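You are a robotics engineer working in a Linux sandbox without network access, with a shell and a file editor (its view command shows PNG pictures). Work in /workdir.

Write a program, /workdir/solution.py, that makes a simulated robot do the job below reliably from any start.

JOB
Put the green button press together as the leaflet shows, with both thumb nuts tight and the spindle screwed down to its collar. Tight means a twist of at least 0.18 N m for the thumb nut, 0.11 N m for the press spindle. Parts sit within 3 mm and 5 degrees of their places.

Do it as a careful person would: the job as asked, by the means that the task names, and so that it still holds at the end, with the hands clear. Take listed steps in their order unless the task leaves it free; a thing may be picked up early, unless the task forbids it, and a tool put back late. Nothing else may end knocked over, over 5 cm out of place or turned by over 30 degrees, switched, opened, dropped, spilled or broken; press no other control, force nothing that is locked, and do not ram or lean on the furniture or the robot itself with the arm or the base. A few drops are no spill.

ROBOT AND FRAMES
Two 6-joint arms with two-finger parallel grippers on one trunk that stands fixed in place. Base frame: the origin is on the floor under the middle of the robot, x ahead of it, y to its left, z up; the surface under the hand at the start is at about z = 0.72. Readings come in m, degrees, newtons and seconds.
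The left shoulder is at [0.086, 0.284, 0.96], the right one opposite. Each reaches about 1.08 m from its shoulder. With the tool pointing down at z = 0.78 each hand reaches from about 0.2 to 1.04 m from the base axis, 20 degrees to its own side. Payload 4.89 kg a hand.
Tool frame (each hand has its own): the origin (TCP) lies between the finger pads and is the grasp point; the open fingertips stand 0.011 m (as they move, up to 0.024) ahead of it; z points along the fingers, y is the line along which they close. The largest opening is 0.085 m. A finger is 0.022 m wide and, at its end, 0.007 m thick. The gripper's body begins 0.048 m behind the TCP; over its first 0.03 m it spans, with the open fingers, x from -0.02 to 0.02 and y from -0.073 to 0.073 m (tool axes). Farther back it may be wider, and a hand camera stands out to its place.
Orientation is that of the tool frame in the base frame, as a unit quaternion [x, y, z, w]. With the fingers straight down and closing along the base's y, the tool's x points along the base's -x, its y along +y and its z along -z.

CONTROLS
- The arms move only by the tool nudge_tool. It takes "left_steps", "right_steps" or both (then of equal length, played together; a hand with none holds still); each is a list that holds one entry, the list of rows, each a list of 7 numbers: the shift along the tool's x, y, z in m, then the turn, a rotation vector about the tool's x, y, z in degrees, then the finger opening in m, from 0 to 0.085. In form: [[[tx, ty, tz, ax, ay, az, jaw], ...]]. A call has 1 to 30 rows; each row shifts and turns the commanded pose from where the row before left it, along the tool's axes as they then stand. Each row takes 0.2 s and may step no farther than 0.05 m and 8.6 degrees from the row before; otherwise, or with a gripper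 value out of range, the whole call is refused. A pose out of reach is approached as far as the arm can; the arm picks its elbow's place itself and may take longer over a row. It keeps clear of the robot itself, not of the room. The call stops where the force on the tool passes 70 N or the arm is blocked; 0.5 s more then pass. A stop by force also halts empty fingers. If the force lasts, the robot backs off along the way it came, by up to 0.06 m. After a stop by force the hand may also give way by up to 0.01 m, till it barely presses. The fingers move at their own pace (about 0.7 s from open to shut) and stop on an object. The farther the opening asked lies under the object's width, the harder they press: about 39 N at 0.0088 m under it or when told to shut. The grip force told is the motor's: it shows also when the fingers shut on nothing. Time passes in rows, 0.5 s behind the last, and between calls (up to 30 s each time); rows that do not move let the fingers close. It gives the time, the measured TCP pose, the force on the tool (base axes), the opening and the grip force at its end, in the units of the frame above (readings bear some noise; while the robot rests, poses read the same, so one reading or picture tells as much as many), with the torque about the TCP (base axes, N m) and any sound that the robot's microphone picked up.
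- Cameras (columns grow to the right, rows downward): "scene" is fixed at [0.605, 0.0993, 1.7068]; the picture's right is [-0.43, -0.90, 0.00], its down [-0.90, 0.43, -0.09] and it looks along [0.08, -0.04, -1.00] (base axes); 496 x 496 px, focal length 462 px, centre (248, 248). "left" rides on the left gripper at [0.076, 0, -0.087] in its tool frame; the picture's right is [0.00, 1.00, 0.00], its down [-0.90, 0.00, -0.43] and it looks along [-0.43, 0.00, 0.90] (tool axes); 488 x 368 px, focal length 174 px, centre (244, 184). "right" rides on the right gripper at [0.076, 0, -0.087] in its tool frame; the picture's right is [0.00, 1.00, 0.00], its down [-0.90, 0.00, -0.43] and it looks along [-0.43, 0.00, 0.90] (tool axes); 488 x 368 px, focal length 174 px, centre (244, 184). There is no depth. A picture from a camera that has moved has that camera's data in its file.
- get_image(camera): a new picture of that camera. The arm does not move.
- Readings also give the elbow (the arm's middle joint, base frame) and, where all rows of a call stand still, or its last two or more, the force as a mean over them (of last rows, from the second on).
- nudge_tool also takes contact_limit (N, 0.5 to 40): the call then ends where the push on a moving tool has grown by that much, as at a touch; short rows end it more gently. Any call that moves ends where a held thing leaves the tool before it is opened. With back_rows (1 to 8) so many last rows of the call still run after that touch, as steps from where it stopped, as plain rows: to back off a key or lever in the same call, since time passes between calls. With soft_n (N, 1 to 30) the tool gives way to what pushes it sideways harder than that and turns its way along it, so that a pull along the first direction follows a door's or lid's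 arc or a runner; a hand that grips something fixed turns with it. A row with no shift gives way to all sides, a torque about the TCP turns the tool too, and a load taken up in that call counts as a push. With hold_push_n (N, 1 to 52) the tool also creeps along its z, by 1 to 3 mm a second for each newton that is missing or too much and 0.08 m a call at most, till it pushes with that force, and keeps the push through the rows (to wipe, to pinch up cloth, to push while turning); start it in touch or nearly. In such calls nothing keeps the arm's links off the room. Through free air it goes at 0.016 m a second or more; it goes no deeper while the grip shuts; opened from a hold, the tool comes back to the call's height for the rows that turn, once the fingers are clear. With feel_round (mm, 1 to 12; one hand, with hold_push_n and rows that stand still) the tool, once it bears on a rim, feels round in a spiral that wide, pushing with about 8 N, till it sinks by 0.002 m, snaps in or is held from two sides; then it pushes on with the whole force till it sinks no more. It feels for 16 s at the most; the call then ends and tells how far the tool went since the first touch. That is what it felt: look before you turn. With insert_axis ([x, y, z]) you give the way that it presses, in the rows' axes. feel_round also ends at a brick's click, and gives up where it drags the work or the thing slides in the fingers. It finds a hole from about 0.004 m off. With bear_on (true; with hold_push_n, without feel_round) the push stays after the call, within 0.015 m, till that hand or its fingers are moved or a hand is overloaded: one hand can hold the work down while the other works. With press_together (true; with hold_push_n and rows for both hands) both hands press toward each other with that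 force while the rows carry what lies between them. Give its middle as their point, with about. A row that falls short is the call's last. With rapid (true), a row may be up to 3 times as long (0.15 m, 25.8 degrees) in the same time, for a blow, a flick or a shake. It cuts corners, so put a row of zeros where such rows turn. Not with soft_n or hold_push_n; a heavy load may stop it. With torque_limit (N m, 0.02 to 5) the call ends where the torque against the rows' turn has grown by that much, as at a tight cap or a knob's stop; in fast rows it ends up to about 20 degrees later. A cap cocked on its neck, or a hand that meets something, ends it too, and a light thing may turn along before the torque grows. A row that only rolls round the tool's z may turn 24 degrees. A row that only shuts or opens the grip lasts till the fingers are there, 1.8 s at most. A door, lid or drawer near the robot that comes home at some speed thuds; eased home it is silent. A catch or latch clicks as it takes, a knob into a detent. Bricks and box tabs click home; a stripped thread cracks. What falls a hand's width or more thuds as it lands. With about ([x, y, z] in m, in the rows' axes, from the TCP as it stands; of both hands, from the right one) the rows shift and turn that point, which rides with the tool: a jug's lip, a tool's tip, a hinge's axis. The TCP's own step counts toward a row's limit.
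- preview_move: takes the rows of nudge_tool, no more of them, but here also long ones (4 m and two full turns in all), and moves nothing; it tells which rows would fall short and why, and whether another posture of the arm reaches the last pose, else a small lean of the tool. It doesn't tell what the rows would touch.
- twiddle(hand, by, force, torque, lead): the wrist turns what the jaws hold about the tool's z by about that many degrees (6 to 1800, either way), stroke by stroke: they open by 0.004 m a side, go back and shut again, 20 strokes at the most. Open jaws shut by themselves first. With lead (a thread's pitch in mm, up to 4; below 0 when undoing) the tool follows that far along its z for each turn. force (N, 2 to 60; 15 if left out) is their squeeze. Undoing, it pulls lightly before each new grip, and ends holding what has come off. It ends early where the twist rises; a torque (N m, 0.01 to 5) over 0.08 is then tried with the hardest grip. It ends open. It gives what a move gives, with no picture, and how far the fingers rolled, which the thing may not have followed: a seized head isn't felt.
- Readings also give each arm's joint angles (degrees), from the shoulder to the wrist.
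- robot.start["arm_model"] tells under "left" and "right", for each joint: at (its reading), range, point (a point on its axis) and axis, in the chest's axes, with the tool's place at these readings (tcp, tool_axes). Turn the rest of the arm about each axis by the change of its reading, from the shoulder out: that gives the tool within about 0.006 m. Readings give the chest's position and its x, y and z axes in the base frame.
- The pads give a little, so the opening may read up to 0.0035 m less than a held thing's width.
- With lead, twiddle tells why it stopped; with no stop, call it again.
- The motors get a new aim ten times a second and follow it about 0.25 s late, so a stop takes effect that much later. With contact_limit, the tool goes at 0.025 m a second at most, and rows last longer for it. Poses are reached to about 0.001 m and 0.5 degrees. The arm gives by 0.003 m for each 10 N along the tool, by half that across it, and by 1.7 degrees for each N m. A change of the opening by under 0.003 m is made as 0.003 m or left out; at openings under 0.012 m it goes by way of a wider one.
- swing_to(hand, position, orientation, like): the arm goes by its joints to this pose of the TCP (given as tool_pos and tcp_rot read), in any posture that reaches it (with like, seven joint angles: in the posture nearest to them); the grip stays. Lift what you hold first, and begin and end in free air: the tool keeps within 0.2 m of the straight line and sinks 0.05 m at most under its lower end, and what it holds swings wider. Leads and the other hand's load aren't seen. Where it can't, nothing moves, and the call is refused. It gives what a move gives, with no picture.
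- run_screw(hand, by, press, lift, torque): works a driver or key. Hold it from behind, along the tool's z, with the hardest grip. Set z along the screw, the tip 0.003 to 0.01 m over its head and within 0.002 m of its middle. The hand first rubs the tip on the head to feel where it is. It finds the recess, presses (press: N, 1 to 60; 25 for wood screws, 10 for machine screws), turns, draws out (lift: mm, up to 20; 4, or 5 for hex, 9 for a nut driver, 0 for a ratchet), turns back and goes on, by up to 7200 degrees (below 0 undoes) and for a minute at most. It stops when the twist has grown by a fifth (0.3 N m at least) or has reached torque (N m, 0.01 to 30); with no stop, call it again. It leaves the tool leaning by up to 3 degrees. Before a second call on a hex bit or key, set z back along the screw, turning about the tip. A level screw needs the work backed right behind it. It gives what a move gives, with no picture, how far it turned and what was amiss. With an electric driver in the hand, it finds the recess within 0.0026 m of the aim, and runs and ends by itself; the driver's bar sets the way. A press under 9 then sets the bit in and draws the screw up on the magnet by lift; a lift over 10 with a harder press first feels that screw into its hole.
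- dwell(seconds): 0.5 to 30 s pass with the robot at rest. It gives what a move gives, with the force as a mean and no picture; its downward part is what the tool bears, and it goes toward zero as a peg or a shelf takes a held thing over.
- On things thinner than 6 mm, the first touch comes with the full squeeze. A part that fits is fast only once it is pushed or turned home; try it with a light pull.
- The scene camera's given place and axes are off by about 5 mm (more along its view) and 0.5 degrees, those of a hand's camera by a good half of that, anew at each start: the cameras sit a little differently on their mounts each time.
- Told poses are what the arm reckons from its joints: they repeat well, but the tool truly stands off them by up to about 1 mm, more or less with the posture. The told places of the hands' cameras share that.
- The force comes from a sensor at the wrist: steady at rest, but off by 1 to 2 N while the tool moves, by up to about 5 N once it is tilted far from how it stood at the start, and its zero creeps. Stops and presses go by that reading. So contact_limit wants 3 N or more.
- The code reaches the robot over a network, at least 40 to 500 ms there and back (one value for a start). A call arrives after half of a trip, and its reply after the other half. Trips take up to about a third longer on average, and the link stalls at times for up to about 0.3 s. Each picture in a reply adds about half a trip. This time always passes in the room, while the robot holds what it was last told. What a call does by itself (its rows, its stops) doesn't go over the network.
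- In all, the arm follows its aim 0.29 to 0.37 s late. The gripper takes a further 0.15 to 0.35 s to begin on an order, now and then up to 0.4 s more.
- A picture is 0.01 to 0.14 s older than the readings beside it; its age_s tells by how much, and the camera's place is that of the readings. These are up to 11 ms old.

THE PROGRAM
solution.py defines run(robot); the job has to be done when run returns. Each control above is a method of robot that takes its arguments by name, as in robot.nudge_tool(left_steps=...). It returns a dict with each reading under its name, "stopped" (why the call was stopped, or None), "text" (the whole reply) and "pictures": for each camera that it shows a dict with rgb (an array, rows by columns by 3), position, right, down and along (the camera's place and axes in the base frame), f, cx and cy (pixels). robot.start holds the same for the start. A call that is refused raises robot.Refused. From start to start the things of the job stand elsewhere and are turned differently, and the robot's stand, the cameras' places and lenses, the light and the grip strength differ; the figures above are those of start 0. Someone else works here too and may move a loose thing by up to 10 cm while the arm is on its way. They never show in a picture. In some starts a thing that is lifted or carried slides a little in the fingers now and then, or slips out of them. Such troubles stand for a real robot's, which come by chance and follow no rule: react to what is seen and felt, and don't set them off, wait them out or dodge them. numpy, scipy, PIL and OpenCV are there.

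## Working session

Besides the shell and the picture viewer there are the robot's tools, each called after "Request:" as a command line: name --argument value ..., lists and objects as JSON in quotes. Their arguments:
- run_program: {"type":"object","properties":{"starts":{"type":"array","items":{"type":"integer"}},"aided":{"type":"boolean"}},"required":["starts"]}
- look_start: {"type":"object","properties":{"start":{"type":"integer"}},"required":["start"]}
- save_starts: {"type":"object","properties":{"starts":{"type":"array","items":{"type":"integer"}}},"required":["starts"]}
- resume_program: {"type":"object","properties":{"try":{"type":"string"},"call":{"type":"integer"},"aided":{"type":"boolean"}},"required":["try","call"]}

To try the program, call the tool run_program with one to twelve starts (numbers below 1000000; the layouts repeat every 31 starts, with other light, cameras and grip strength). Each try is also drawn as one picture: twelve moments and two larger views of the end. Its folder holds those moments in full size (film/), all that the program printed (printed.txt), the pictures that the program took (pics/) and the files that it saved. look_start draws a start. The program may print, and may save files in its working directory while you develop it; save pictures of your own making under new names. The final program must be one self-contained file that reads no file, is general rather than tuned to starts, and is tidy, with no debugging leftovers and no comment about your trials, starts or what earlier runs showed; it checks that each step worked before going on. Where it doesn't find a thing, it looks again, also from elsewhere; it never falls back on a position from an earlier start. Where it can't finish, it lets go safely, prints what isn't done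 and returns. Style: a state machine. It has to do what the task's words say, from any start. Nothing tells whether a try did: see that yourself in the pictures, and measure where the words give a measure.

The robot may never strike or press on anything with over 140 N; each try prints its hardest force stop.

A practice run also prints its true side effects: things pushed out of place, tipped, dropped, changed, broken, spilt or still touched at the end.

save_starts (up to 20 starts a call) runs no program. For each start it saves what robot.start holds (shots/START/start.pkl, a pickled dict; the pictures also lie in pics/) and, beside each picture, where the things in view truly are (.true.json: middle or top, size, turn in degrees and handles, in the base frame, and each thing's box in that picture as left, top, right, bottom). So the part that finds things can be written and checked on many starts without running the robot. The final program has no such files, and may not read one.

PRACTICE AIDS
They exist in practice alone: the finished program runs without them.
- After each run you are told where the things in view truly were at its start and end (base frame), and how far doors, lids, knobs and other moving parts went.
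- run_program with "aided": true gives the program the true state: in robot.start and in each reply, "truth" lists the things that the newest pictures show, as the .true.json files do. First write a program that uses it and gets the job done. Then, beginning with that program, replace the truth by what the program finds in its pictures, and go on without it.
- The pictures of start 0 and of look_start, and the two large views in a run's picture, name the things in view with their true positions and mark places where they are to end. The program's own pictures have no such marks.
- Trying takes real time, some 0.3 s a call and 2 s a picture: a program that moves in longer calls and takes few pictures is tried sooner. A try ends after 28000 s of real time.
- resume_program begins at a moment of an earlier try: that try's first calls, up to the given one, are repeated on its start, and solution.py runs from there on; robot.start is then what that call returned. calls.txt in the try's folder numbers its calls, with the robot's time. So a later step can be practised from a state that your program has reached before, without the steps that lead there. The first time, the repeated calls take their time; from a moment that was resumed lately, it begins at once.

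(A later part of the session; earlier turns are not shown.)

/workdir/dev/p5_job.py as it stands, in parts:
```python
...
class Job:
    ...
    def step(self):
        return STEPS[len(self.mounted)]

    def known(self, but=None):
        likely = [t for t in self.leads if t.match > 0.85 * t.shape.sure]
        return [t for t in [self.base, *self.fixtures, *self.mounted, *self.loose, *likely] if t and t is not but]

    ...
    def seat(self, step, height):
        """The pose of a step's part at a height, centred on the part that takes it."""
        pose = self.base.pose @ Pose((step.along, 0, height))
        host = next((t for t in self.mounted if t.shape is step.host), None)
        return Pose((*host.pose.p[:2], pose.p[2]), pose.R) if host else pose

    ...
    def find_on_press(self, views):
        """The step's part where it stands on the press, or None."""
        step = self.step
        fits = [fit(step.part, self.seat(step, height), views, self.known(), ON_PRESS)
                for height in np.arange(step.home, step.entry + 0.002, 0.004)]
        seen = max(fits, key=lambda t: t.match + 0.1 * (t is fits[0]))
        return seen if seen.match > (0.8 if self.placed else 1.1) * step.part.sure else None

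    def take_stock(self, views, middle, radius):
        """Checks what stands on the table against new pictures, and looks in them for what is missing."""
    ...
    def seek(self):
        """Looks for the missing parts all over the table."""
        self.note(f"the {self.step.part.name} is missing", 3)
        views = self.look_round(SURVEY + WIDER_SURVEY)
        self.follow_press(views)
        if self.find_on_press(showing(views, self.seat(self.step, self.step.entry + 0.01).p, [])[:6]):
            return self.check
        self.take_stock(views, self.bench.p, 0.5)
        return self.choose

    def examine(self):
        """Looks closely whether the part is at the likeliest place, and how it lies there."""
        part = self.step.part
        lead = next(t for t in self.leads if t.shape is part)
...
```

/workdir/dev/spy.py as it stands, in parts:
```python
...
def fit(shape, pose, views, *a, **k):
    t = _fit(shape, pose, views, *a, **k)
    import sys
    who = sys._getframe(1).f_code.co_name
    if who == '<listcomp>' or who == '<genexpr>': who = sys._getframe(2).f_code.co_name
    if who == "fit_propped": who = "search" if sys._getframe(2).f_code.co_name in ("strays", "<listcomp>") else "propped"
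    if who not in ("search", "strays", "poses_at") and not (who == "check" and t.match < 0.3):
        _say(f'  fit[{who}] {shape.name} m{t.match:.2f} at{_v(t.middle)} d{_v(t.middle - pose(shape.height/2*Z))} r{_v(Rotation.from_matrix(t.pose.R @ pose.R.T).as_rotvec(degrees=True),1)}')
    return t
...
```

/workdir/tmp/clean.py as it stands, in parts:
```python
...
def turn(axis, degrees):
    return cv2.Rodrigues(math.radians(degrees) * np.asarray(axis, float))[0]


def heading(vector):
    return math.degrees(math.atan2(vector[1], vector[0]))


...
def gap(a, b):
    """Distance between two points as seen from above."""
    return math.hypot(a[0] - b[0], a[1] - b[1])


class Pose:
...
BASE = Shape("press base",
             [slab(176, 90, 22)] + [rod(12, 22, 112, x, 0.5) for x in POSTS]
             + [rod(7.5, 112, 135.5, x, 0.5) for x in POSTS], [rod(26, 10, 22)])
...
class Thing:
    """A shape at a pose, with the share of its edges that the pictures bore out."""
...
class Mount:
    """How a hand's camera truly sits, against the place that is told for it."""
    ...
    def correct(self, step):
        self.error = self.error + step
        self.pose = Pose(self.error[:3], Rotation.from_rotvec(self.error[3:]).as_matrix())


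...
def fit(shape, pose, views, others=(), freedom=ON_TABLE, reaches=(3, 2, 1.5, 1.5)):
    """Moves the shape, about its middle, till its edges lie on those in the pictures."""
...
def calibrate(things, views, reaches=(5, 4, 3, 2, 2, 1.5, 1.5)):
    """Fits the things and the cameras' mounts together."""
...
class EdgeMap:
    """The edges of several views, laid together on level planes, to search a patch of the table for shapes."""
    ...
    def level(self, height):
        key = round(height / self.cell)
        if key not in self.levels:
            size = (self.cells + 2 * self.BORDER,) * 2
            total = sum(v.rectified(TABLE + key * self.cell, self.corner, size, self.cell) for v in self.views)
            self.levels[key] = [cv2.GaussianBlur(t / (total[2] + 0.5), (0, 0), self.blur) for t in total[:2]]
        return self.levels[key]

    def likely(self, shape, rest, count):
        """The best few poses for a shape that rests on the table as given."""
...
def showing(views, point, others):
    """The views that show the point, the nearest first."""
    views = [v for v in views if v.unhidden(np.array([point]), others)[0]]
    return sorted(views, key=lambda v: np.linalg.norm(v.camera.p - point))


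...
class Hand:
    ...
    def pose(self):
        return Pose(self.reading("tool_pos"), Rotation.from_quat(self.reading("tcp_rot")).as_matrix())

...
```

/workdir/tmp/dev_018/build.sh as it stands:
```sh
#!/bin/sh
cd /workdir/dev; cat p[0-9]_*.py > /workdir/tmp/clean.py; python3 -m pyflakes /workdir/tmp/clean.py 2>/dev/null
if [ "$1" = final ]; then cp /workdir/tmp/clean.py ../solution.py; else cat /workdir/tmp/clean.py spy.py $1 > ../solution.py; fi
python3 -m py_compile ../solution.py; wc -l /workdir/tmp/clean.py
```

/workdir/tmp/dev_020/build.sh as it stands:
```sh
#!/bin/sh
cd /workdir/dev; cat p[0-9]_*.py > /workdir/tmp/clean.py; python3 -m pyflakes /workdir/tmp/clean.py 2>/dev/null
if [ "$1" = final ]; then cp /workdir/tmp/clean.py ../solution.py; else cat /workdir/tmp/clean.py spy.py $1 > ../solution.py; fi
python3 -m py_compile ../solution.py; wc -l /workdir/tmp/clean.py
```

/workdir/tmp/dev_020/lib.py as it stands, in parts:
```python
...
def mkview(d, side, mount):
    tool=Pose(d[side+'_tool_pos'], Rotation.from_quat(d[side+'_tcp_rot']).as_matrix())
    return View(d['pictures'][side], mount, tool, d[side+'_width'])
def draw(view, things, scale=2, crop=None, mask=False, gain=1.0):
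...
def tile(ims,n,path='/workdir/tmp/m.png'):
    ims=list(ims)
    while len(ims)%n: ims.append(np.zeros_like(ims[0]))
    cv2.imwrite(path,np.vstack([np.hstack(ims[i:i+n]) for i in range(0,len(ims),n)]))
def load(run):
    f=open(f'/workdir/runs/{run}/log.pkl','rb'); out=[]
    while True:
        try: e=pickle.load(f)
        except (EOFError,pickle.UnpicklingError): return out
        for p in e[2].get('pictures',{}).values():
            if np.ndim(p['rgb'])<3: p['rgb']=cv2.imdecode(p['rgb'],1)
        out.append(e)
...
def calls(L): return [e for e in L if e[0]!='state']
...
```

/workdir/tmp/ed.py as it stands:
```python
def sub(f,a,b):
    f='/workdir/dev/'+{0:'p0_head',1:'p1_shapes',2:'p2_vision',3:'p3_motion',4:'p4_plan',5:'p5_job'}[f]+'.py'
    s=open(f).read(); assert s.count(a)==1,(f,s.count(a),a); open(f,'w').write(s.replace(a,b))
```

```bash
cd /workdir; python3 - <<'E'
exec(open('/workdir/tmp/ed.py').read())
sub(5,'''        if self.find_on_press(showing(views, self.seat(self.step, self.step.entry + 0.01).p, [])[:6]):
            return self.check
        self.take_stock(views, self.bench.p, 0.5)
        return self.choose
''','''        self.take_stock(views, self.bench.p, 0.5)
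        if any(t.shape is self.step.part for t in self.known() if t not in self.mounted):
            return self.choose
        near = showing(views, self.seat(self.step, self.step.entry).p, [])[:6]
        return self.check if self.find_on_press(near) else self.choose
''')
E
sed -i 's/who == "check" and/who == "find_on_press" and/' dev/spy.py
dev/build.sh
```

```text
1521 /workdir/tmp/clean.py
```

Request:
run_program --starts '[234,240,217,218,219,220,221,222,223,224,225,227]'

```text
start 234: the program ran to its end; ended at 1104 s after 444 calls; force stops 0; side effects: none; picture: runs/024_start234/film.png
truly, at the start (base frame, m): lower die middle [0.796, -0.19, 0.737], turned 105.0 degrees; die ring middle [0.863, -0.308, 0.731], turned 20.0 degrees; die spring middle [0.599, -0.097, 0.746], turned -139.0 degrees; die spring middle [0.604, 0.086, 0.746], turned 98.0 degrees; ram plate middle [0.697, 0.132, 0.726], turned -94.0 degrees; upper die middle [0.683, -0.087, 0.737], turned 46.0 degrees; press bridge middle [0.929, 0.168, 0.73], turned -91.0 degrees; thumb nut middle [0.782, 0.173, 0.727], turned -134.0 degrees; thumb nut middle [0.873, 0.021, 0.727], turned 77.0 degrees; press spindle middle [0.948, -0.167, 0.736], turned 29.0 degrees; large flower button middle [0.705, -0.419, 0.724], turned 106.0 degrees; large flower button middle [0.789, -0.421, 0.724], turned -125.0 degrees; spindle block middle [0.875, -0.155, 0.74], turned -90.0 degrees; brooch back middle [0.69, -0.54, 0.735], turned -95.0 degrees; large flower button middle [0.876, -0.42, 0.724], turned 4.0 degrees; press base middle [0.785, -0.025, 0.788], turned -90.0 degrees
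truly, at the end (base frame, m): lower die middle [0.786, -0.026, 0.749], turned 121.0 degrees; die ring middle [0.786, -0.026, 0.767], turned 56.0 degrees; die spring middle [0.785, 0.034, 0.768], turned -142.0 degrees; die spring middle [0.786, -0.085, 0.768], turned 87.0 degrees; ram plate middle [0.785, -0.025, 0.8], turned -90.0 degrees; upper die middle [0.786, -0.024, 0.799], turned 62.0 degrees; press bridge middle [0.785, -0.025, 0.842], turned -90.0 degrees; thumb nut middle [0.785, -0.085, 0.855], turned -46.0 degrees; thumb nut middle [0.785, 0.035, 0.855], turned 171.0 degrees; press spindle middle [0.785, -0.025, 0.856], turned -89.0 degrees; brooch back middle [0.69, -0.54, 0.735], turned -95.0 degrees; large flower button middle [0.705, -0.419, 0.724], turned 106.0 degrees; brooch back middle [0.69, -0.605, 0.735], turned 4.0 degrees; brooch back middle [0.69, -0.67, 0.735], turned 103.0 degrees
Setback: the lower die slipped out of the fingers.
Setback: the jaws missed the thumb nut.
The press is put together.

start 240: the program ran to its end; ended at 1359 s after 482 calls; force stops 0; side effects: none; picture: runs/024_start240/film.png
truly, at the start (base frame, m): lower die middle [0.707, -0.178, 0.737], turned -160.0 degrees; die ring middle [1.011, -0.192, 0.731], turned -154.0 degrees; die spring middle [0.778, 0.354, 0.746], turned 102.0 degrees; die spring middle [0.747, 0.177, 0.746], turned -77.0 degrees; ram plate middle [0.967, 0.125, 0.726], turned 73.0 degrees; upper die middle [0.599, 0.07, 0.737], turned 158.0 degrees; press bridge middle [0.926, 0.328, 0.73], turned -85.0 degrees; thumb nut middle [0.735, 0.069, 0.727], turned 80.0 degrees; thumb nut middle [0.714, -0.082, 0.727], turned 80.0 degrees; press spindle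 middle [0.916, -0.077, 0.736], turned -58.0 degrees; large flower button middle [0.755, -0.269, 0.724], turned 106.0 degrees; brooch back middle [0.74, -0.39, 0.735], turned -95.0 degrees; large flower button middle [0.839, -0.271, 0.724], turned -125.0 degrees; brooch back middle [0.74, -0.455, 0.735], turned 4.0 degrees
truly, at the end (base frame, m): lower die middle [0.835, 0.124, 0.749], turned -160.0 degrees; die ring middle [0.835, 0.124, 0.767], turned -166.0 degrees; die spring middle [0.834, 0.065, 0.768], turned 92.0 degrees; die spring middle [0.835, 0.184, 0.768], turned -73.0 degrees; ram plate middle [0.835, 0.124, 0.8], turned 90.0 degrees; upper die middle [0.835, 0.124, 0.799], turned 141.0 degrees; press bridge middle [0.835, 0.125, 0.842], turned -90.0 degrees; thumb nut middle [0.835, 0.185, 0.855], turned -132.0 degrees; thumb nut middle [0.835, 0.065, 0.855], turned -147.0 degrees; press spindle middle [0.835, 0.125, 0.856], turned -62.0 degrees; brooch back middle [0.74, -0.455, 0.735], turned 4.0 degrees; brooch back middle [0.74, -0.39, 0.735], turned -95.0 degrees; brooch back middle [0.74, -0.52, 0.735], turned 103.0 degrees
Setback: the ram plate slipped out of the fingers.
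Setback: the thumb nut slipped out of the fingers.
Setback: the press spindle slipped out of the fingers.
The press is put together.

start 217: the program ran to its end; ended at 1440 s after 519 calls; force stops 0; side effects: none; picture: runs/024_start217/film.png
truly, at the start (base frame, m): lower die middle [0.739, -0.137, 0.737], turned 42.0 degrees; die ring middle [0.644, 0.135, 0.731], turned -59.0 degrees; die spring middle [0.683, 0.302, 0.746], turned 93.0 degrees; die spring middle [0.646, 0.219, 0.746], turned -175.0 degrees; ram plate middle [0.794, 0.283, 0.726], turned -91.0 degrees; upper die middle [0.616, 0.052, 0.737], turned -95.0 degrees; press bridge middle [0.917, 0.165, 0.73], turned 114.0 degrees; thumb nut middle [0.897, -0.154, 0.727], turned 64.0 degrees; thumb nut middle [0.615, -0.137, 0.727], turned 125.0 degrees; press spindle middle [0.707, 0.03, 0.736], turned -30.0 degrees; large flower button middle [0.705, -0.319, 0.724], turned 106.0 degrees; press base middle [0.785, 0.075, 0.788], turned -90.0 degrees; large flower button middle [0.789, -0.321, 0.724], turned -125.0 degrees; spindle block middle [0.875, -0.055, 0.74], turned -90.0 degrees
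truly, at the end (base frame, m): lower die middle [0.785, 0.075, 0.749], turned 57.0 degrees; die ring middle [0.785, 0.076, 0.767], turned -81.0 degrees; die spring middle [0.785, 0.135, 0.768], turned 23.0 degrees; die spring middle [0.785, 0.014, 0.768], turned 164.0 degrees; ram plate middle [0.786, 0.075, 0.8], turned 90.0 degrees; upper die middle [0.786, 0.075, 0.799], turned -114.0 degrees; press bridge middle [0.786, 0.076, 0.842], turned 90.0 degrees; thumb nut middle [0.785, 0.135, 0.855], turned -143.0 degrees; thumb nut middle [0.785, 0.015, 0.855], turned -117.0 degrees; press spindle middle [0.786, 0.076, 0.856], turned -99.0 degrees; brooch back middle [0.69, -0.44, 0.735], turned -95.0 degrees; brooch back middle [0.69, -0.505, 0.735], turned 4.0 degrees; brooch back middle [0.69, -0.57, 0.735], turned 103.0 degrees; large flower button middle [0.705, -0.319, 0.724], turned 106.0 degrees
Setback: the die spring slipped out of the fingers.
Setback: the thumb nut slipped out of the fingers.
Setback: the thumb nut slipped out of the fingers.
The press is put together.

start 218: the program ran to its end; ended at 1069 s after 400 calls; force stops 0; side effects: none; picture: runs/024_start218/film.png
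truly, at the start (base frame, m): lower die middle [0.764, -0.231, 0.737], turned 99.0 degrees; die ring middle [0.742, -0.129, 0.731], turned 96.0 degrees; die spring middle [0.574, 0.175, 0.746], turned 59.0 degrees; die spring middle [0.639, -0.055, 0.746], turned 84.0 degrees; ram plate middle [0.633, 0.272, 0.726], turned -24.0 degrees; upper die middle [0.865, -0.228, 0.737], turned 43.0 degrees; press bridge middle [0.809, 0.251, 0.73], turned 139.0 degrees; thumb nut middle [0.58, -0.1, 0.727], turned 167.0 degrees; thumb nut middle [0.756, -0.297, 0.727], turned 152.0 degrees; press spindle middle [0.867, -0.003, 0.736], turned 66.0 degrees; press base middle [0.735, 0.025, 0.788], turned -90.0 degrees; large flower button middle [0.655, -0.369, 0.724], turned 106.0 degrees; spindle block middle [0.825, -0.105, 0.74], turned -90.0 degrees; large flower button middle [0.739, -0.371, 0.724], turned -125.0 degrees
truly, at the end (base frame, m): lower die middle [0.735, 0.025, 0.749], turned 132.0 degrees; die ring middle [0.736, 0.025, 0.767], turned 116.0 degrees; die spring middle [0.735, -0.035, 0.768], turned 52.0 degrees; die spring middle [0.736, 0.085, 0.768], turned 91.0 degrees; ram plate middle [0.736, 0.025, 0.8], turned -90.0 degrees; upper die middle [0.736, 0.025, 0.799], turned 78.0 degrees; press bridge middle [0.736, 0.024, 0.842], turned 90.0 degrees; thumb nut middle [0.735, 0.085, 0.855], turned -69.0 degrees; thumb nut middle [0.735, -0.035, 0.855], turned -75.0 degrees; press spindle middle [0.736, 0.024, 0.856], turned -168.0 degrees; brooch back middle [0.64, -0.49, 0.735], turned -95.0 degrees; brooch back middle [0.64, -0.555, 0.735], turned 4.0 degrees; large flower button middle [0.655, -0.369, 0.724], turned 106.0 degrees; brooch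 back middle [0.64, -0.62, 0.735], turned 103.0 degrees; brooch jig middle [0.727, -0.555, 0.728], turned -90.0 degrees; large flower button middle [0.739, -0.371, 0.724], turned -125.0 degrees
The press is put together.

start 219: the program ran to its end; ended at 962 s after 413 calls; force stops 0; side effects: none; picture: runs/024_start219/film.png
truly, at the start (base frame, m): lower die middle [0.642, -0.076, 0.737], turned 123.0 degrees; die ring middle [0.746, -0.269, 0.731], turned 100.0 degrees; die spring middle [0.832, -0.129, 0.746], turned 54.0 degrees; die spring middle [0.648, 0.013, 0.746], turned 146.0 degrees; ram plate middle [0.714, 0.131, 0.726], turned -106.0 degrees; upper die middle [0.584, -0.228, 0.737], turned 112.0 degrees; press bridge middle [0.798, 0.15, 0.73], turned 94.0 degrees; thumb nut middle [0.847, -0.352, 0.727], turned 97.0 degrees; thumb nut middle [0.835, -0.065, 0.727], turned -148.0 degrees; press spindle middle [0.477, -0.248, 0.736], turned -78.0 degrees; spindle block middle [0.825, -0.205, 0.74], turned -90.0 degrees; large flower button middle [0.655, -0.469, 0.724], turned 106.0 degrees; press base middle [0.735, -0.075, 0.788], turned -90.0 degrees; large flower button middle [0.739, -0.471, 0.724], turned -125.0 degrees; large flower button middle [0.826, -0.47, 0.724], turned 4.0 degrees; brooch back middle [0.64, -0.59, 0.735], turned -95.0 degrees
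truly, at the end (base frame, m): lower die middle [0.735, -0.076, 0.749], turned 138.0 degrees; die ring middle [0.735, -0.076, 0.767], turned 137.0 degrees; die spring middle [0.735, -0.016, 0.768], turned 42.0 degrees; ram plate middle [0.735, -0.076, 0.8], turned -90.0 degrees; upper die middle [0.735, -0.076, 0.799], turned 145.0 degrees; press bridge middle [0.735, -0.076, 0.842], turned 90.0 degrees; thumb nut middle [0.735, -0.015, 0.855], turned -122.0 degrees; thumb nut middle [0.735, -0.135, 0.855], turned -74.0 degrees; press spindle middle [0.735, -0.076, 0.856], turned -153.0 degrees; large flower button middle [0.655, -0.469, 0.724], turned 106.0 degrees; brooch back middle [0.64, -0.59, 0.735], turned -95.0 degrees; large flower button middle [0.739, -0.471, 0.724], turned -125.0 degrees
Setback: the ram plate slipped out of the fingers.
The press is put together.

start 220: the program ran to its end; ended at 977 s after 389 calls; force stops 0; side effects: none; picture: runs/024_start220/film.png
truly, at the start (base frame, m): lower die middle [0.59, 0.035, 0.737], turned 70.0 degrees; die ring middle [0.944, 0.037, 0.731], turned -108.0 degrees; die spring middle [0.974, 0.108, 0.746], turned 83.0 degrees; die spring middle [0.759, 0.165, 0.746], turned 48.0 degrees; ram plate middle [0.706, -0.02, 0.726], turned 57.0 degrees; upper die middle [0.94, -0.241, 0.737], turned 17.0 degrees; press bridge middle [0.927, 0.171, 0.73], turned 11.0 degrees; thumb nut middle [0.643, -0.159, 0.727], turned -116.0 degrees; thumb nut middle [0.59, -0.207, 0.727], turned 77.0 degrees; press spindle middle [0.834, -0.269, 0.736], turned -170.0 degrees; press base middle [0.835, -0.025, 0.788], turned -90.0 degrees
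truly, at the end (base frame, m): lower die middle [0.835, -0.025, 0.749], turned 67.0 degrees; die ring middle [0.835, -0.025, 0.767], turned 178.0 degrees; die spring middle [0.835, -0.086, 0.768], turned 77.0 degrees; die spring middle [0.835, 0.035, 0.768], turned 48.0 degrees; ram plate middle [0.835, -0.025, 0.8], turned 90.0 degrees; upper die middle [0.835, -0.025, 0.799], turned 47.0 degrees; press bridge middle [0.835, -0.026, 0.842], turned -90.0 degrees; thumb nut middle [0.835, -0.085, 0.855], turned 3.0 degrees; thumb nut middle [0.835, 0.035, 0.855], turned -153.0 degrees; press spindle middle [0.835, -0.026, 0.856], turned -154.0 degrees; brooch back middle [0.74, -0.54, 0.735], turned -95.0 degrees; large flower button middle [0.755, -0.419, 0.724], turned 106.0 degrees
The press is put together.

start 221: the program ran to its end; ended at 1268 s after 480 calls; force stops 0; side effects: none; picture: runs/024_start221/film.png
truly, at the start (base frame, m): lower die middle [0.779, -0.251, 0.737], turned -32.0 degrees; die ring middle [0.697, 0.101, 0.731], turned -15.0 degrees; die spring middle [0.699, 0.022, 0.746], turned -33.0 degrees; die spring middle [0.872, 0.062, 0.746], turned 149.0 degrees; ram plate middle [0.842, 0.226, 0.726], turned 118.0 degrees; upper die middle [0.75, 0.173, 0.737], turned -69.0 degrees; press bridge middle [0.558, 0.187, 0.73], turned -28.0 degrees; thumb nut middle [0.916, -0.213, 0.727], turned 154.0 degrees; thumb nut middle [0.796, -0.136, 0.727], turned 63.0 degrees; press spindle middle [0.651, -0.123, 0.736], turned 39.0 degrees; press base middle [0.785, 0.025, 0.788], turned -90.0 degrees; large flower button middle [0.705, -0.369, 0.724], turned 106.0 degrees
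truly, at the end (base frame, m): lower die middle [0.785, 0.025, 0.749], turned -2.0 degrees; die ring middle [0.786, 0.026, 0.767], turned -36.0 degrees; die spring middle [0.785, 0.085, 0.768], turned 66.0 degrees; die spring middle [0.785, -0.034, 0.768], turned 172.0 degrees; ram plate middle [0.786, 0.025, 0.8], turned 90.0 degrees; upper die middle [0.786, 0.025, 0.799], turned -84.0 degrees; press bridge middle [0.786, 0.025, 0.842], turned -90.0 degrees; thumb nut middle [0.785, 0.085, 0.855], turned 66.0 degrees; thumb nut middle [0.785, -0.035, 0.855], turned -179.0 degrees; press spindle middle [0.786, 0.025, 0.856], turned -63.0 degrees; brooch back middle [0.69, -0.49, 0.735], turned -95.0 degrees; brooch back middle [0.69, -0.555, 0.735], turned 4.0 degrees; large flower button middle [0.705, -0.369, 0.724], turned 106.0 degrees
Setback: the die spring slipped out of the fingers.
Setback: the thumb nut slipped out of the fingers.
Setback: the thumb nut slipped out of the fingers.
The press is put together.

start 222: the program ran to its end; ended at 1052 s after 437 calls; force stops 0; side effects: none; picture: runs/024_start222/film.png
truly, at the start (base frame, m): lower die middle [0.674, 0.034, 0.737], turned 36.0 degrees; die ring middle [0.86, -0.34, 0.731], turned 113.0 degrees; die spring middle [0.885, 0.175, 0.746], turned -10.0 degrees; die spring middle [0.67, -0.031, 0.746], turned -145.0 degrees; ram plate middle [0.624, 0.226, 0.726], turned 172.0 degrees; upper die middle [0.658, -0.224, 0.737], turned 55.0 degrees; press bridge middle [0.753, 0.129, 0.73], turned 6.0 degrees; thumb nut middle [0.737, -0.345, 0.727], turned -100.0 degrees; thumb nut middle [0.59, -0.215, 0.727], turned -91.0 degrees; press spindle middle [0.95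, -0.283, 0.736], turned -63.0 degrees; press base middle [0.785, -0.025, 0.788], turned -90.0 degrees; spindle block middle [0.875, -0.155, 0.74], turned -90.0 degrees; large flower button middle [0.705, -0.419, 0.724], turned 106.0 degrees; large flower button middle [0.789, -0.421, 0.724], turned -125.0 degrees
truly, at the end (base frame, m): lower die middle [0.785, -0.026, 0.749], turned 48.0 degrees; die ring middle [0.785, -0.026, 0.767], turned 149.0 degrees; die spring middle [0.785, -0.086, 0.768], turned -18.0 degrees; die spring middle [0.785, 0.035, 0.768], turned -130.0 degrees; ram plate middle [0.786, -0.025, 0.8], turned 90.0 degrees; upper die middle [0.786, -0.025, 0.799], turned 84.0 degrees; press bridge middle [0.785, -0.026, 0.842], turned 90.0 degrees; thumb nut middle [0.785, -0.085, 0.855], turned 29.0 degrees; thumb nut middle [0.785, 0.035, 0.855], turned 39.0 degrees; press spindle middle [0.785, -0.026, 0.856], turned -129.0 degrees; brooch back middle [0.69, -0.54, 0.735], turned -95.0 degrees; large flower button middle [0.705, -0.419, 0.724], turned 106.0 degrees; brooch back middle [0.69, -0.605, 0.735], turned 4.0 degrees
Setback: the base is not where it was.
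Setback: the press spindle is not where it was.
The press is put together.

start 223: the program ran to its end; ended at 29 s after 18 calls; force stops 0; side effects: none; picture: runs/024_start223/film.png
truly, at the start (base frame, m): lower die middle [0.684, -0.118, 0.737], turned 21.0 degrees; die ring middle [0.644, 0.05, 0.731], turned -63.0 degrees; die spring middle [0.627, 0.222, 0.746], turned 63.0 degrees; die spring middle [0.732, 0.272, 0.746], turned 85.0 degrees; ram plate middle [0.754, 0.148, 0.726], turned -164.0 degrees; upper die middle [0.946, -0.149, 0.737], turned -119.0 degrees; press bridge middle [0.905, 0.193, 0.73], turned -70.0 degrees; thumb nut middle [0.613, -0.073, 0.727], turned 126.0 degrees; thumb nut middle [0.801, -0.199, 0.727], turned -104.0 degrees; press spindle middle [0.901, 0.014, 0.736], turned 133.0 degrees; press base middle [0.785, -0.025, 0.788], turned -90.0 degrees; large flower button middle [0.705, -0.419, 0.724], turned 106.0 degrees; spindle block middle [0.875, -0.155, 0.74], turned -90.0 degrees
truly, at the end (base frame, m): lower die middle [0.684, -0.118, 0.737], turned 21.0 degrees; die ring middle [0.644, 0.05, 0.731], turned -63.0 degrees; die spring middle [0.627, 0.222, 0.746], turned 63.0 degrees; die spring middle [0.732, 0.272, 0.746], turned 85.0 degrees; ram plate middle [0.754, 0.148, 0.726], turned -164.0 degrees; upper die middle [0.946, -0.149, 0.737], turned -119.0 degrees; press bridge middle [0.905, 0.193, 0.73], turned -70.0 degrees; thumb nut middle [0.613, -0.073, 0.727], turned 126.0 degrees; thumb nut middle [0.801, -0.199, 0.727], turned -104.0 degrees; press spindle middle [0.901, 0.014, 0.736], turned 133.0 degrees; brooch back middle [0.69, -0.54, 0.735], turned -95.0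 degrees; large flower button middle [0.705, -0.419, 0.724], turned 106.0 degrees; brooch back middle [0.69, -0.605, 0.735], turned 4.0 degrees
The press base was not found.
Not done: lower die, die ring, die spring, die spring, ram plate, upper die, press bridge, thumb nut, thumb nut, press spindle

start 224: the program ran to its end; ended at 1204 s after 467 calls; force stops 0; side effects: none; picture: runs/024_start224/film.png
truly, at the start (base frame, m): lower die middle [0.689, -0.022, 0.737], turned 35.0 degrees; die ring middle [0.859, -0.086, 0.731], turned 80.0 degrees; die spring middle [0.612, 0.194, 0.746], turned 116.0 degrees; die spring middle [0.879, 0.202, 0.746], turned 134.0 degrees; ram plate middle [0.64, 0.308, 0.726], turned -169.0 degrees; upper die middle [0.633, 0.114, 0.737], turned 58.0 degrees; press bridge middle [0.83, 0.358, 0.73], turned 109.0 degrees; thumb nut middle [0.723, -0.165, 0.727], turned -42.0 degrees; thumb nut middle [0.877, 0.132, 0.727], turned -47.0 degrees; press spindle middle [0.84, -0.16, 0.736], turned 174.0 degrees; press base middle [0.785, 0.125, 0.788], turned -90.0 degrees; large flower button middle [0.705, -0.269, 0.724], turned 106.0 degrees; spindle block middle [0.875, -0.005, 0.74], turned -90.0 degrees; large flower button middle [0.789, -0.271, 0.724], turned -125.0 degrees
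truly, at the end (base frame, m): lower die middle [0.786, 0.124, 0.749], turned 32.0 degrees; die ring middle [0.786, 0.124, 0.767], turned 76.0 degrees; die spring middle [0.785, 0.184, 0.768], turned 129.0 degrees; die spring middle [0.785, 0.064, 0.768], turned 131.0 degrees; ram plate middle [0.786, 0.124, 0.8], turned 90.0 degrees; upper die middle [0.786, 0.125, 0.799], turned 41.0 degrees; press bridge middle [0.786, 0.125, 0.842], turned 90.0 degrees; thumb nut middle [0.785, 0.065, 0.855], turned 87.0 degrees; thumb nut middle [0.785, 0.185, 0.855], turned 96.0 degrees; press spindle middle [0.786, 0.125, 0.856], turned -157.0 degrees; brooch back middle [0.69, -0.455, 0.735], turned 4.0 degrees; brooch back middle [0.69, -0.39, 0.735], turned -95.0 degrees; brooch back middle [0.69, -0.52, 0.735], turned 103.0 degrees; large flower button middle [0.705, -0.269, 0.724], turned 106.0 degrees; small flower button middle [0.705, -0.631, 0.724], turned -68.0 degrees
Setback: the thumb nut slipped out of the fingers.
The press is put together.

start 225: the program ran to its end; ended at 2285 s after 757 calls; force stops 0; side effects: none; picture: runs/024_start225/film.png
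truly, at the start (base frame, m): lower die middle [0.967, -0.118, 0.737], turned 172.0 degrees; die ring middle [0.867, -0.081, 0.731], turned -45.0 degrees; die spring middle [0.538, -0.057, 0.746], turned 49.0 degrees; die spring middle [0.827, 0.126, 0.746], turned -52.0 degrees; ram plate middle [0.601, 0.182, 0.726], turned 96.0 degrees; upper die middle [0.625, 0.021, 0.737], turned 61.0 degrees; press bridge middle [0.713, 0.275, 0.73], turned -26.0 degrees; thumb nut middle [0.685, -0.187, 0.727], turned 61.0 degrees; thumb nut middle [0.772, -0.157, 0.727], turned -48.0 degrees; press spindle middle [0.716, -0.093, 0.736], turned -171.0 degrees; press base middle [0.785, 0.043, 0.788], turned -45.0 degrees
truly, at the end (base frame, m): lower die middle [0.785, 0.043, 0.749], turned 106.0 degrees; die ring middle [0.785, 0.043, 0.767], turned -51.0 degrees; die spring middle [0.743, 0.084, 0.768], turned 177.0 degrees; die spring middle [0.827, 0.0, 0.768], turned -61.0 degrees; ram plate middle [0.785, 0.042, 0.8], turned 135.0 degrees; upper die middle [0.784, 0.043, 0.799], turned -47.0 degrees; press bridge middle [0.784, 0.042, 0.842], turned -44.0 degrees; thumb nut middle [0.827, 0.0, 0.855], turned -174.0 degrees; thumb nut middle [0.743, 0.085, 0.855], turned 100.0 degrees; press spindle middle [0.784, 0.042, 0.856], turned -106.0 degrees
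Setback: the lower die is missing.
Setback: the lower die is missing.
Setback: the jaws missed the lower die.
Setback: the die spring slipped out of the fingers.
Setback: the upper die is not where it was.
Setback: the upper die slipped out of the fingers.
Setback: the upper die is missing.
Setback: the press bridge slipped out of the fingers.
Setback: the thumb nut does not go in.
Setback: the thumb nut slipped out of the fingers.
Setback: the thumb nut is not home yet.
The press is put together.

start 227: the program ran to its end; ended at 987 s after 408 calls; force stops 0; side effects: none; picture: runs/024_start227/film.png
truly, at the start (base frame, m): lower die middle [0.759, -0.185, 0.737], turned -2.0 degrees; die ring middle [0.743, 0.0, 0.731], turned -1.0 degrees; die spring middle [0.751, 0.215, 0.746], turned -40.0 degrees; die spring middle [0.682, 0.309, 0.746], turned 177.0 degrees; ram plate middle [0.901, 0.282, 0.726], turned 150.0 degrees; upper die middle [0.717, -0.128, 0.737], turned 38.0 degrees; press bridge middle [0.627, 0.193, 0.73], turned -100.0 degrees; thumb nut middle [0.687, 0.036, 0.727], turned 114.0 degrees; thumb nut middle [0.823, -0.116, 0.727], turned -58.0 degrees; press spindle middle [0.941, -0.215, 0.736], turned -20.0 degrees; press base middle [0.835, 0.075, 0.788], turned -90.0 degrees; large flower button middle [0.755, -0.319, 0.724], turned 106.0 degrees
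truly, at the end (base frame, m): lower die middle [0.835, 0.075, 0.749], turned 31.0 degrees; die ring middle [0.835, 0.074, 0.767], turned -8.0 degrees; die spring middle [0.835, 0.015, 0.768], turned -65.0 degrees; die spring middle [0.835, 0.134, 0.768], turned 152.0 degrees; ram plate middle [0.836, 0.074, 0.8], turned 90.0 degrees; upper die middle [0.836, 0.074, 0.799], turned 36.0 degrees; press bridge middle [0.835, 0.074, 0.842], turned 90.0 degrees; thumb nut middle [0.835, 0.015, 0.855], turned -128.0 degrees; thumb nut middle [0.835, 0.135, 0.855], turned 83.0 degrees; press spindle middle [0.835, 0.074, 0.856], turned -91.0 degrees; brooch back middle [0.74, -0.44, 0.735], turned -95.0 degrees; brooch back middle [0.74, -0.505, 0.735], turned 4.0 degrees; brooch back middle [0.74, -0.57, 0.735], turned 103.0 degrees
Setback: the die ring is not where it was.
The press is put together.
```

```bash
cd /workdir; grep -v "^    " runs/024_start223/log.txt | cut -c1-200; python3 - <<'E'
exec(open('/workdir/dev/lib.py').read())
L=load('024_start223'); C=calls(L); ims=[]
b=Thing(BASE,Pose((.785,-.025,.72),turn(Z,90)))
for n,c in enumerate(C):
    if c[0]=='get_image' and n<13:
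        v=mkview(c[2],c[1]['camera'],Mount()); ims.append(draw(v,[],1)); f=fit(BASE,b.pose,[v]); print(n,round(f.match,2),f.pose.p)
tile(ims,3)
E
```

```text
== find_base call 0 step 0
  search 1 
  search 1 
  search 1 
  search 1 
== give_up call 16 step 0
2 0.62 [ 0.78 -0.02  0.72]
4 0.71 [ 0.79 -0.03  0.72]
6 0.69 [ 0.78 -0.02  0.72]
8 0.75 [ 0.79 -0.03  0.72]
10 0.6 [ 0.78 -0.02  0.72]
12 0.66 [ 0.79 -0.03  0.72]
```

View /workdir/tmp/m.png

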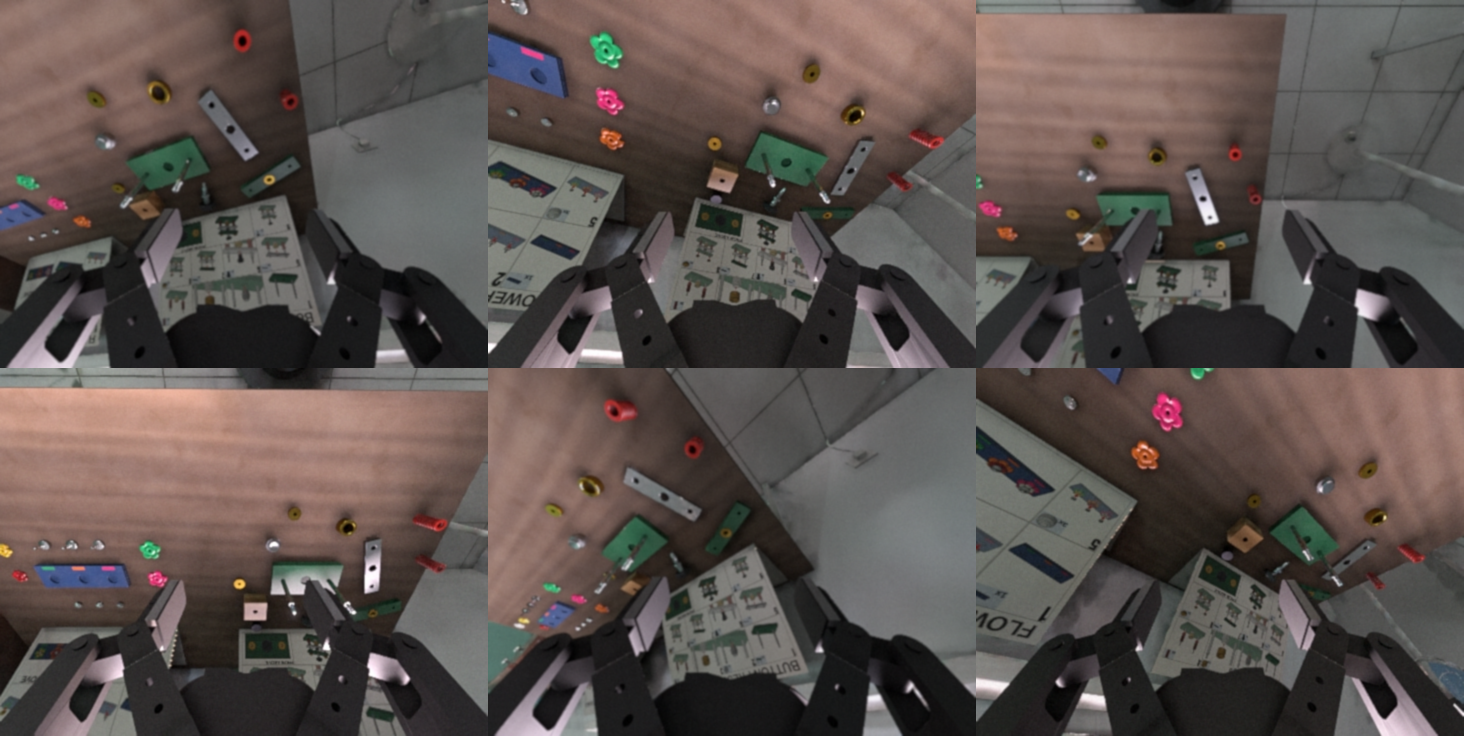

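```bash
cd /workdir; cat > tmp/b1.py <<'E'
exec(open('/workdir/dev/lib.py').read())
L=load('024_start223'); C=calls(L)
V=[mkview(C[0][2],s,Mount()) for s in('left','right')]+[mkview(c[2],c[1]['camera'],Mount()) for c in C if c[0]=='get_image']
for k in (4,6,10):
    t0=time.time(); E=EdgeMap(V[:k],(0.75,0),0.33,blur=1.5)
    P=E.likely(BASE,BASE.rests[0],30); print(time.time()-t0)
    print(k,[(tuple((p.p[:2]*1000).round().astype(int).tolist()),round(heading(p.R[:,0])),round(fit(BASE,p,V[:k]).match,2)) for p in P])
a,b=E.level(0.022); m=np.hypot(a,b); cv2.imwrite('tmp/m.png',cv2.resize((255*m/m.max()).astype(np.uint8),None,fx=2,fy=2))
E
python3 tmp/b1.py | sed 's/np.float64//g'
```

```text
0.2545952796936035
4 [((782, -26), 90, (0.37)), ((1048, 178), 177, (0.27)), ((916, 132), 93, (0.18)), ((780, -14), 90, (0.34)), ((1030, -92), 93, (0.25)), ((1030, -116), 90, (0.29)), ((906, 188), 96, (0.18)), ((914, 158), 93, (0.18)), ((916, 146), 93, (0.17)), ((1062, 178), 177, (0.25)), ((782, 4), 93, (0.15)), ((770, -24), 84, (0.23)), ((1006, 132), 90, (0.21)), ((912, 176), 93, (0.19)), ((1074, -160), 0, (0.25)), ((780, -38), 87, (0.26)), ((780, 16), 93, (0.16)), ((780, 34), 93, (0.14)), ((918, 120), 90, (0.17)), ((782, -50), 90, (0.19)), ((986, 262), 6, (0.15)), ((794, -24), 90, (0.4)), ((1018, -90), 99, (0.18)), ((916, 212), 90, (0.19)), ((920, -34), 90, (0.16)), ((1034, -160), 3, (0.24)), ((916, 90), 93, (0.17)), ((916, 104), 93, (0.17)), ((1044, -92), 93, (0.18)), ((1008, -140), 3, (0.22))]
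0.25335121154785156
6 [((782, -26), 90, (0.37)), ((1048, 178), 177, (0.28)), ((914, 132), 90, (0.19)), ((1028, -92), 93, (0.26)), ((780, -14), 90, (0.34)), ((906, 188), 96, (0.18)), ((1028, -116), 90, (0.3)), ((770, -24), 84, (0.23)), ((1004, 132), 90, (0.23)), ((782, 4), 93, (0.15)), ((914, 146), 90, (0.17)), ((914, 160), 90, (0.19)), ((1060, 180), 0, (0.27)), ((916, 120), 90, (0.17)), ((1074, -160), 0, (0.27)), ((784, -38), 93, (0.21)), ((912, 172), 93, (0.19)), ((1072, 178), 177, (0.28)), ((780, 16), 93, (0.15)), ((986, 262), 6, (0.16)), ((780, 32), 93, (0.14)), ((782, -50), 90, (0.17)), ((1034, -160), 3, (0.24)), ((794, -24), 90, (0.41)), ((1036, 180), 0, (0.27)), ((758, -26), 90, (0.15)), ((1016, -94), 99, (0.18)), ((1050, -160), 0, (0.24)), ((1058, 268), 0, (0.27)), ((916, 212), 90, (0.18))]
0.2960219383239746
10 [((782, -26), 90, (0.37)), ((1030, -94), 93, (0.24)), ((1074, 268), 0, (0.27)), ((1030, -118), 87, (0.26)), ((780, -14), 90, (0.35)), ((1060, 268), 0, (0.25)), ((770, -24), 84, (0.21)), ((784, -38), 93, (0.21)), ((1050, 178), 177, (0.2)), ((1046, 268), 0, (0.22)), ((918, 134), 90, (0.13)), ((782, 6), 93, (0.17)), ((902, 192), 102, (0.16)), ((1020, -86), 102, (0.18)), ((1074, -164), 0, (0.21)), ((1030, -66), 93, (0.22)), ((780, -50), 90, (0.19)), ((1008, 132), 90, (0.17)), ((916, 146), 90, (0.13)), ((1032, 268), 0, (0.2)), ((782, 34), 93, (0.14)), ((780, 18), 93, (0.18)), ((794, -24), 90, (0.37)), ((758, -26), 90, (0.14)), ((914, 158), 93, (0.15)), ((916, 122), 90, (0.12)), ((750, 128), 18, (0.12)), ((1032, -106), 93, (0.23)), ((880, -102), 93, (0.17)), ((912, 170), 93, (0.15))]
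```

View /workdir/tmp/m.png

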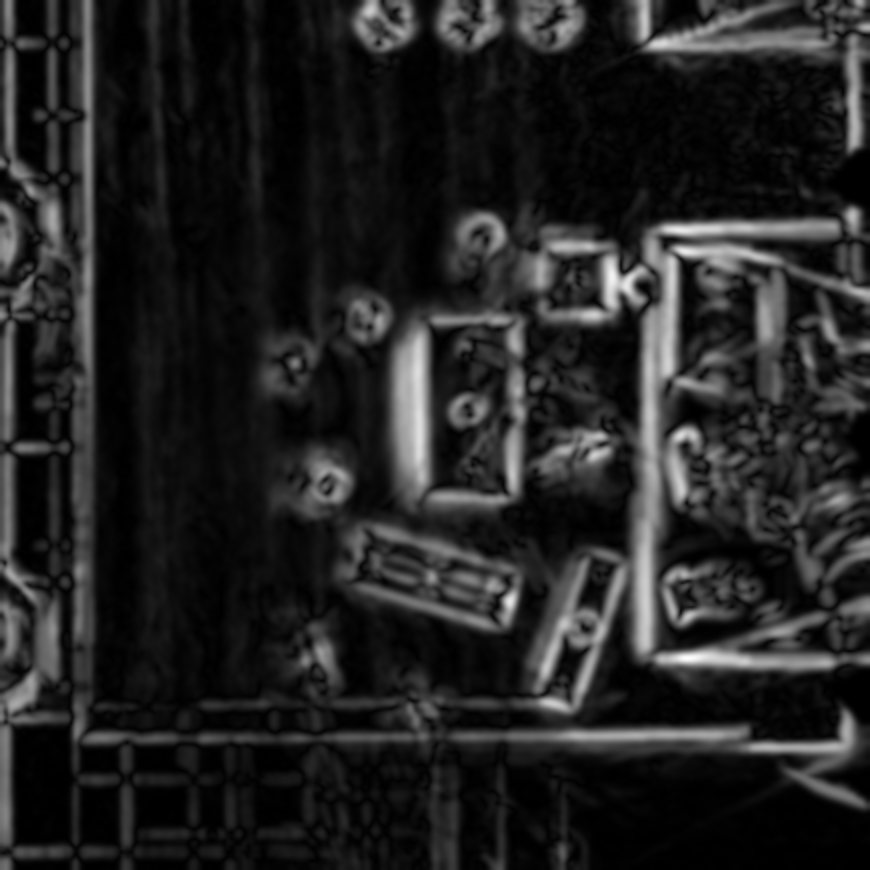

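```bash
cd /workdir; cat > tmp/b2.py <<'E'
exec(open('/workdir/dev/lib.py').read())
def first(run,n):
    f=open(f'/workdir/runs/{run}/log.pkl','rb'); out=[]
    while len(out)<n:
        try: e=pickle.load(f)
        except Exception: break
        if e[0]=='state': continue
        for p in e[2].get('pictures',{}).values():
            if np.ndim(p['rgb'])<3: p['rgb']=cv2.imdecode(p['rgb'],1)
        out.append(e)
    return out
if __name__=='__main__':
  seen=set()
  for run in sorted(os.listdir('runs')):
    s=int(run.split('start')[1])
    if run<'016' or s in seen or not os.path.exists(f'runs/{run}/log.pkl'): continue
    C=first(run,5)
    if len(C)<5 or C[2][0]!='get_image' or C[4][0]!='get_image' or 'scene' not in C[0][2]['pictures']: continue
    seen.add(s); M={'left':Mount(),'right':Mount()}
    V=[mkview(C[0][2],s_,M[s_]) for s_ in M]+[mkview(c[2],c[1]['camera'],M[c[1]['camera']]) for c in C if c[0]=='get_image']
    out=[]
    for pose in EdgeMap(V,(0.75,0),0.33,blur=1.5).likely(BASE,Pose(),8):
        for m in M.values(): m.correct(-m.error)
        m0=fit(BASE,pose,V).match; b=Thing(BASE,pose); calibrate([b],V); out.append((fit(BASE,b.pose,V).match,m0,b.pose.p))
    k=int(np.argmax([o[0] for o in out])); far=[o[0] for o in out if gap(o[2],out[k][2])>0.005]
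    print(s,k,f'{out[k][1]:.2f}->{out[k][0]:.2f} false {max(far):.2f}',end=' | ',flush=True)
E
time python3 tmp/b2.py
```

```text
10 2 0.39->0.82 false 0.59 | 11 1 0.58->0.84 false 0.39 | 12 4 0.38->0.83 false 0.37 | 14 2 0.36->0.83 false 0.37 | 15 0 0.74->0.82 false 0.36 | 16 5 0.42->0.82 false 0.34 | 17 1 0.35->0.85 false 0.38 | 18 1 0.42->0.77 false 0.33 | 19 0 0.48->0.77 false 0.36 | 20 0 0.71->0.82 false 0.42 | 8 1 0.36->0.83 false 0.40 | 9 2 0.56->0.82 false 0.58 | 1 0 0.50->0.76 false 0.33 | 21 1 0.40->0.82 false 0.34 | 22 1 0.34->0.81 false 0.57 | 23 0 0.68->0.77 false 0.34 | 24 2 0.37->0.80 false 0.35 | 25 1 0.41->0.77 false 0.30 | 26 0 0.53->0.81 false 0.36 | 27 1 0.39->0.77 false 0.35 | 29 0 0.61->0.82 false 0.34 | 3 5 0.42->0.80 false 0.33 | 30 4 0.41->0.79 false 0.37 | 5 0 0.41->0.82 false 0.48 | 28 2 0.33->0.79 false 0.60 | 4 0 0.73->0.78 false 0.34 | 133 1 0.37->0.80 false 0.30 | 135 0 0.66->0.80 false 0.37 | 143 1 0.48->0.86 false 0.38 | 144 3 0.25->0.82 false 0.39 | 146 0 0.53->0.85 false 0.41 | 147 1 0.48->0.77 false 0.60 | 148 0 0.77->0.81 false 0.37 | 150 4 0.37->0.79 false 0.34 | 151 4 0.42->0.83 false 0.35 | 152 1 0.60->0.81 false 0.34 | 153 1 0.48->0.76 false 0.34 | 154 3 0.27->0.76 false 0.51 | 155 0 0.65->0.74 false 0.36 | 157 3 0.30->0.76 false 0.49 | 158 3 0.45->0.86 false 0.30 | 160 2 0.41->0.81 false 0.32 | 162 2 0.32->0.83 false 0.65 | 163 0 0.71->0.75 false 0.36 | 165 0 0.46->0.72 false 0.53 | 168 0 0.56->0.74 false 0.38 | 170 0 0.47->0.77 false 0.32 | 171 1 0.37->0.77 false 0.33 | 178 0 0.56->0.84 false 0.65 | 183 5 0.45->0.78 false 0.35 | 226 5 0.31->0.76 false 0.27 | 228 0 0.66->0.78 false 0.35 | 230 5 0.31->0.75 false 0.43 | 232 1 0.29->0.77 false 0.34 | 234 6 0.26->0.75 false 0.35 | 236 0 0.61->0.80 false 0.32 | 237 1 0.42->0.86 false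 0.38 | 239 1 0.32->0.73 false 0.30 | 240 5 0.30->0.81 false 0.30 | 243 0 0.76->0.80 false 0.57 | 245 2 0.60->0.81 false 0.60 | 247 0 0.40->0.81 false 0.37 | 217 0 0.52->0.79 false 0.46 | 218 0 0.56->0.76 false 0.37 | 219 0 0.68->0.80 false 0.36 | 220 3 0.51->0.79 false 0.35 | 221 0 0.59->0.79 false 0.30 | 222 0 0.62->0.77 false 0.33 | 223 0 0.37->0.71 false 0.33 | 224 0 0.74->0.81 false 0.36 | 225 0 0.57->0.63 false 0.49 | 227 0 0.54->0.84 false 0.29 | 
real	1m54.188s
user	1m48.661s
sys	0m1.205s
```

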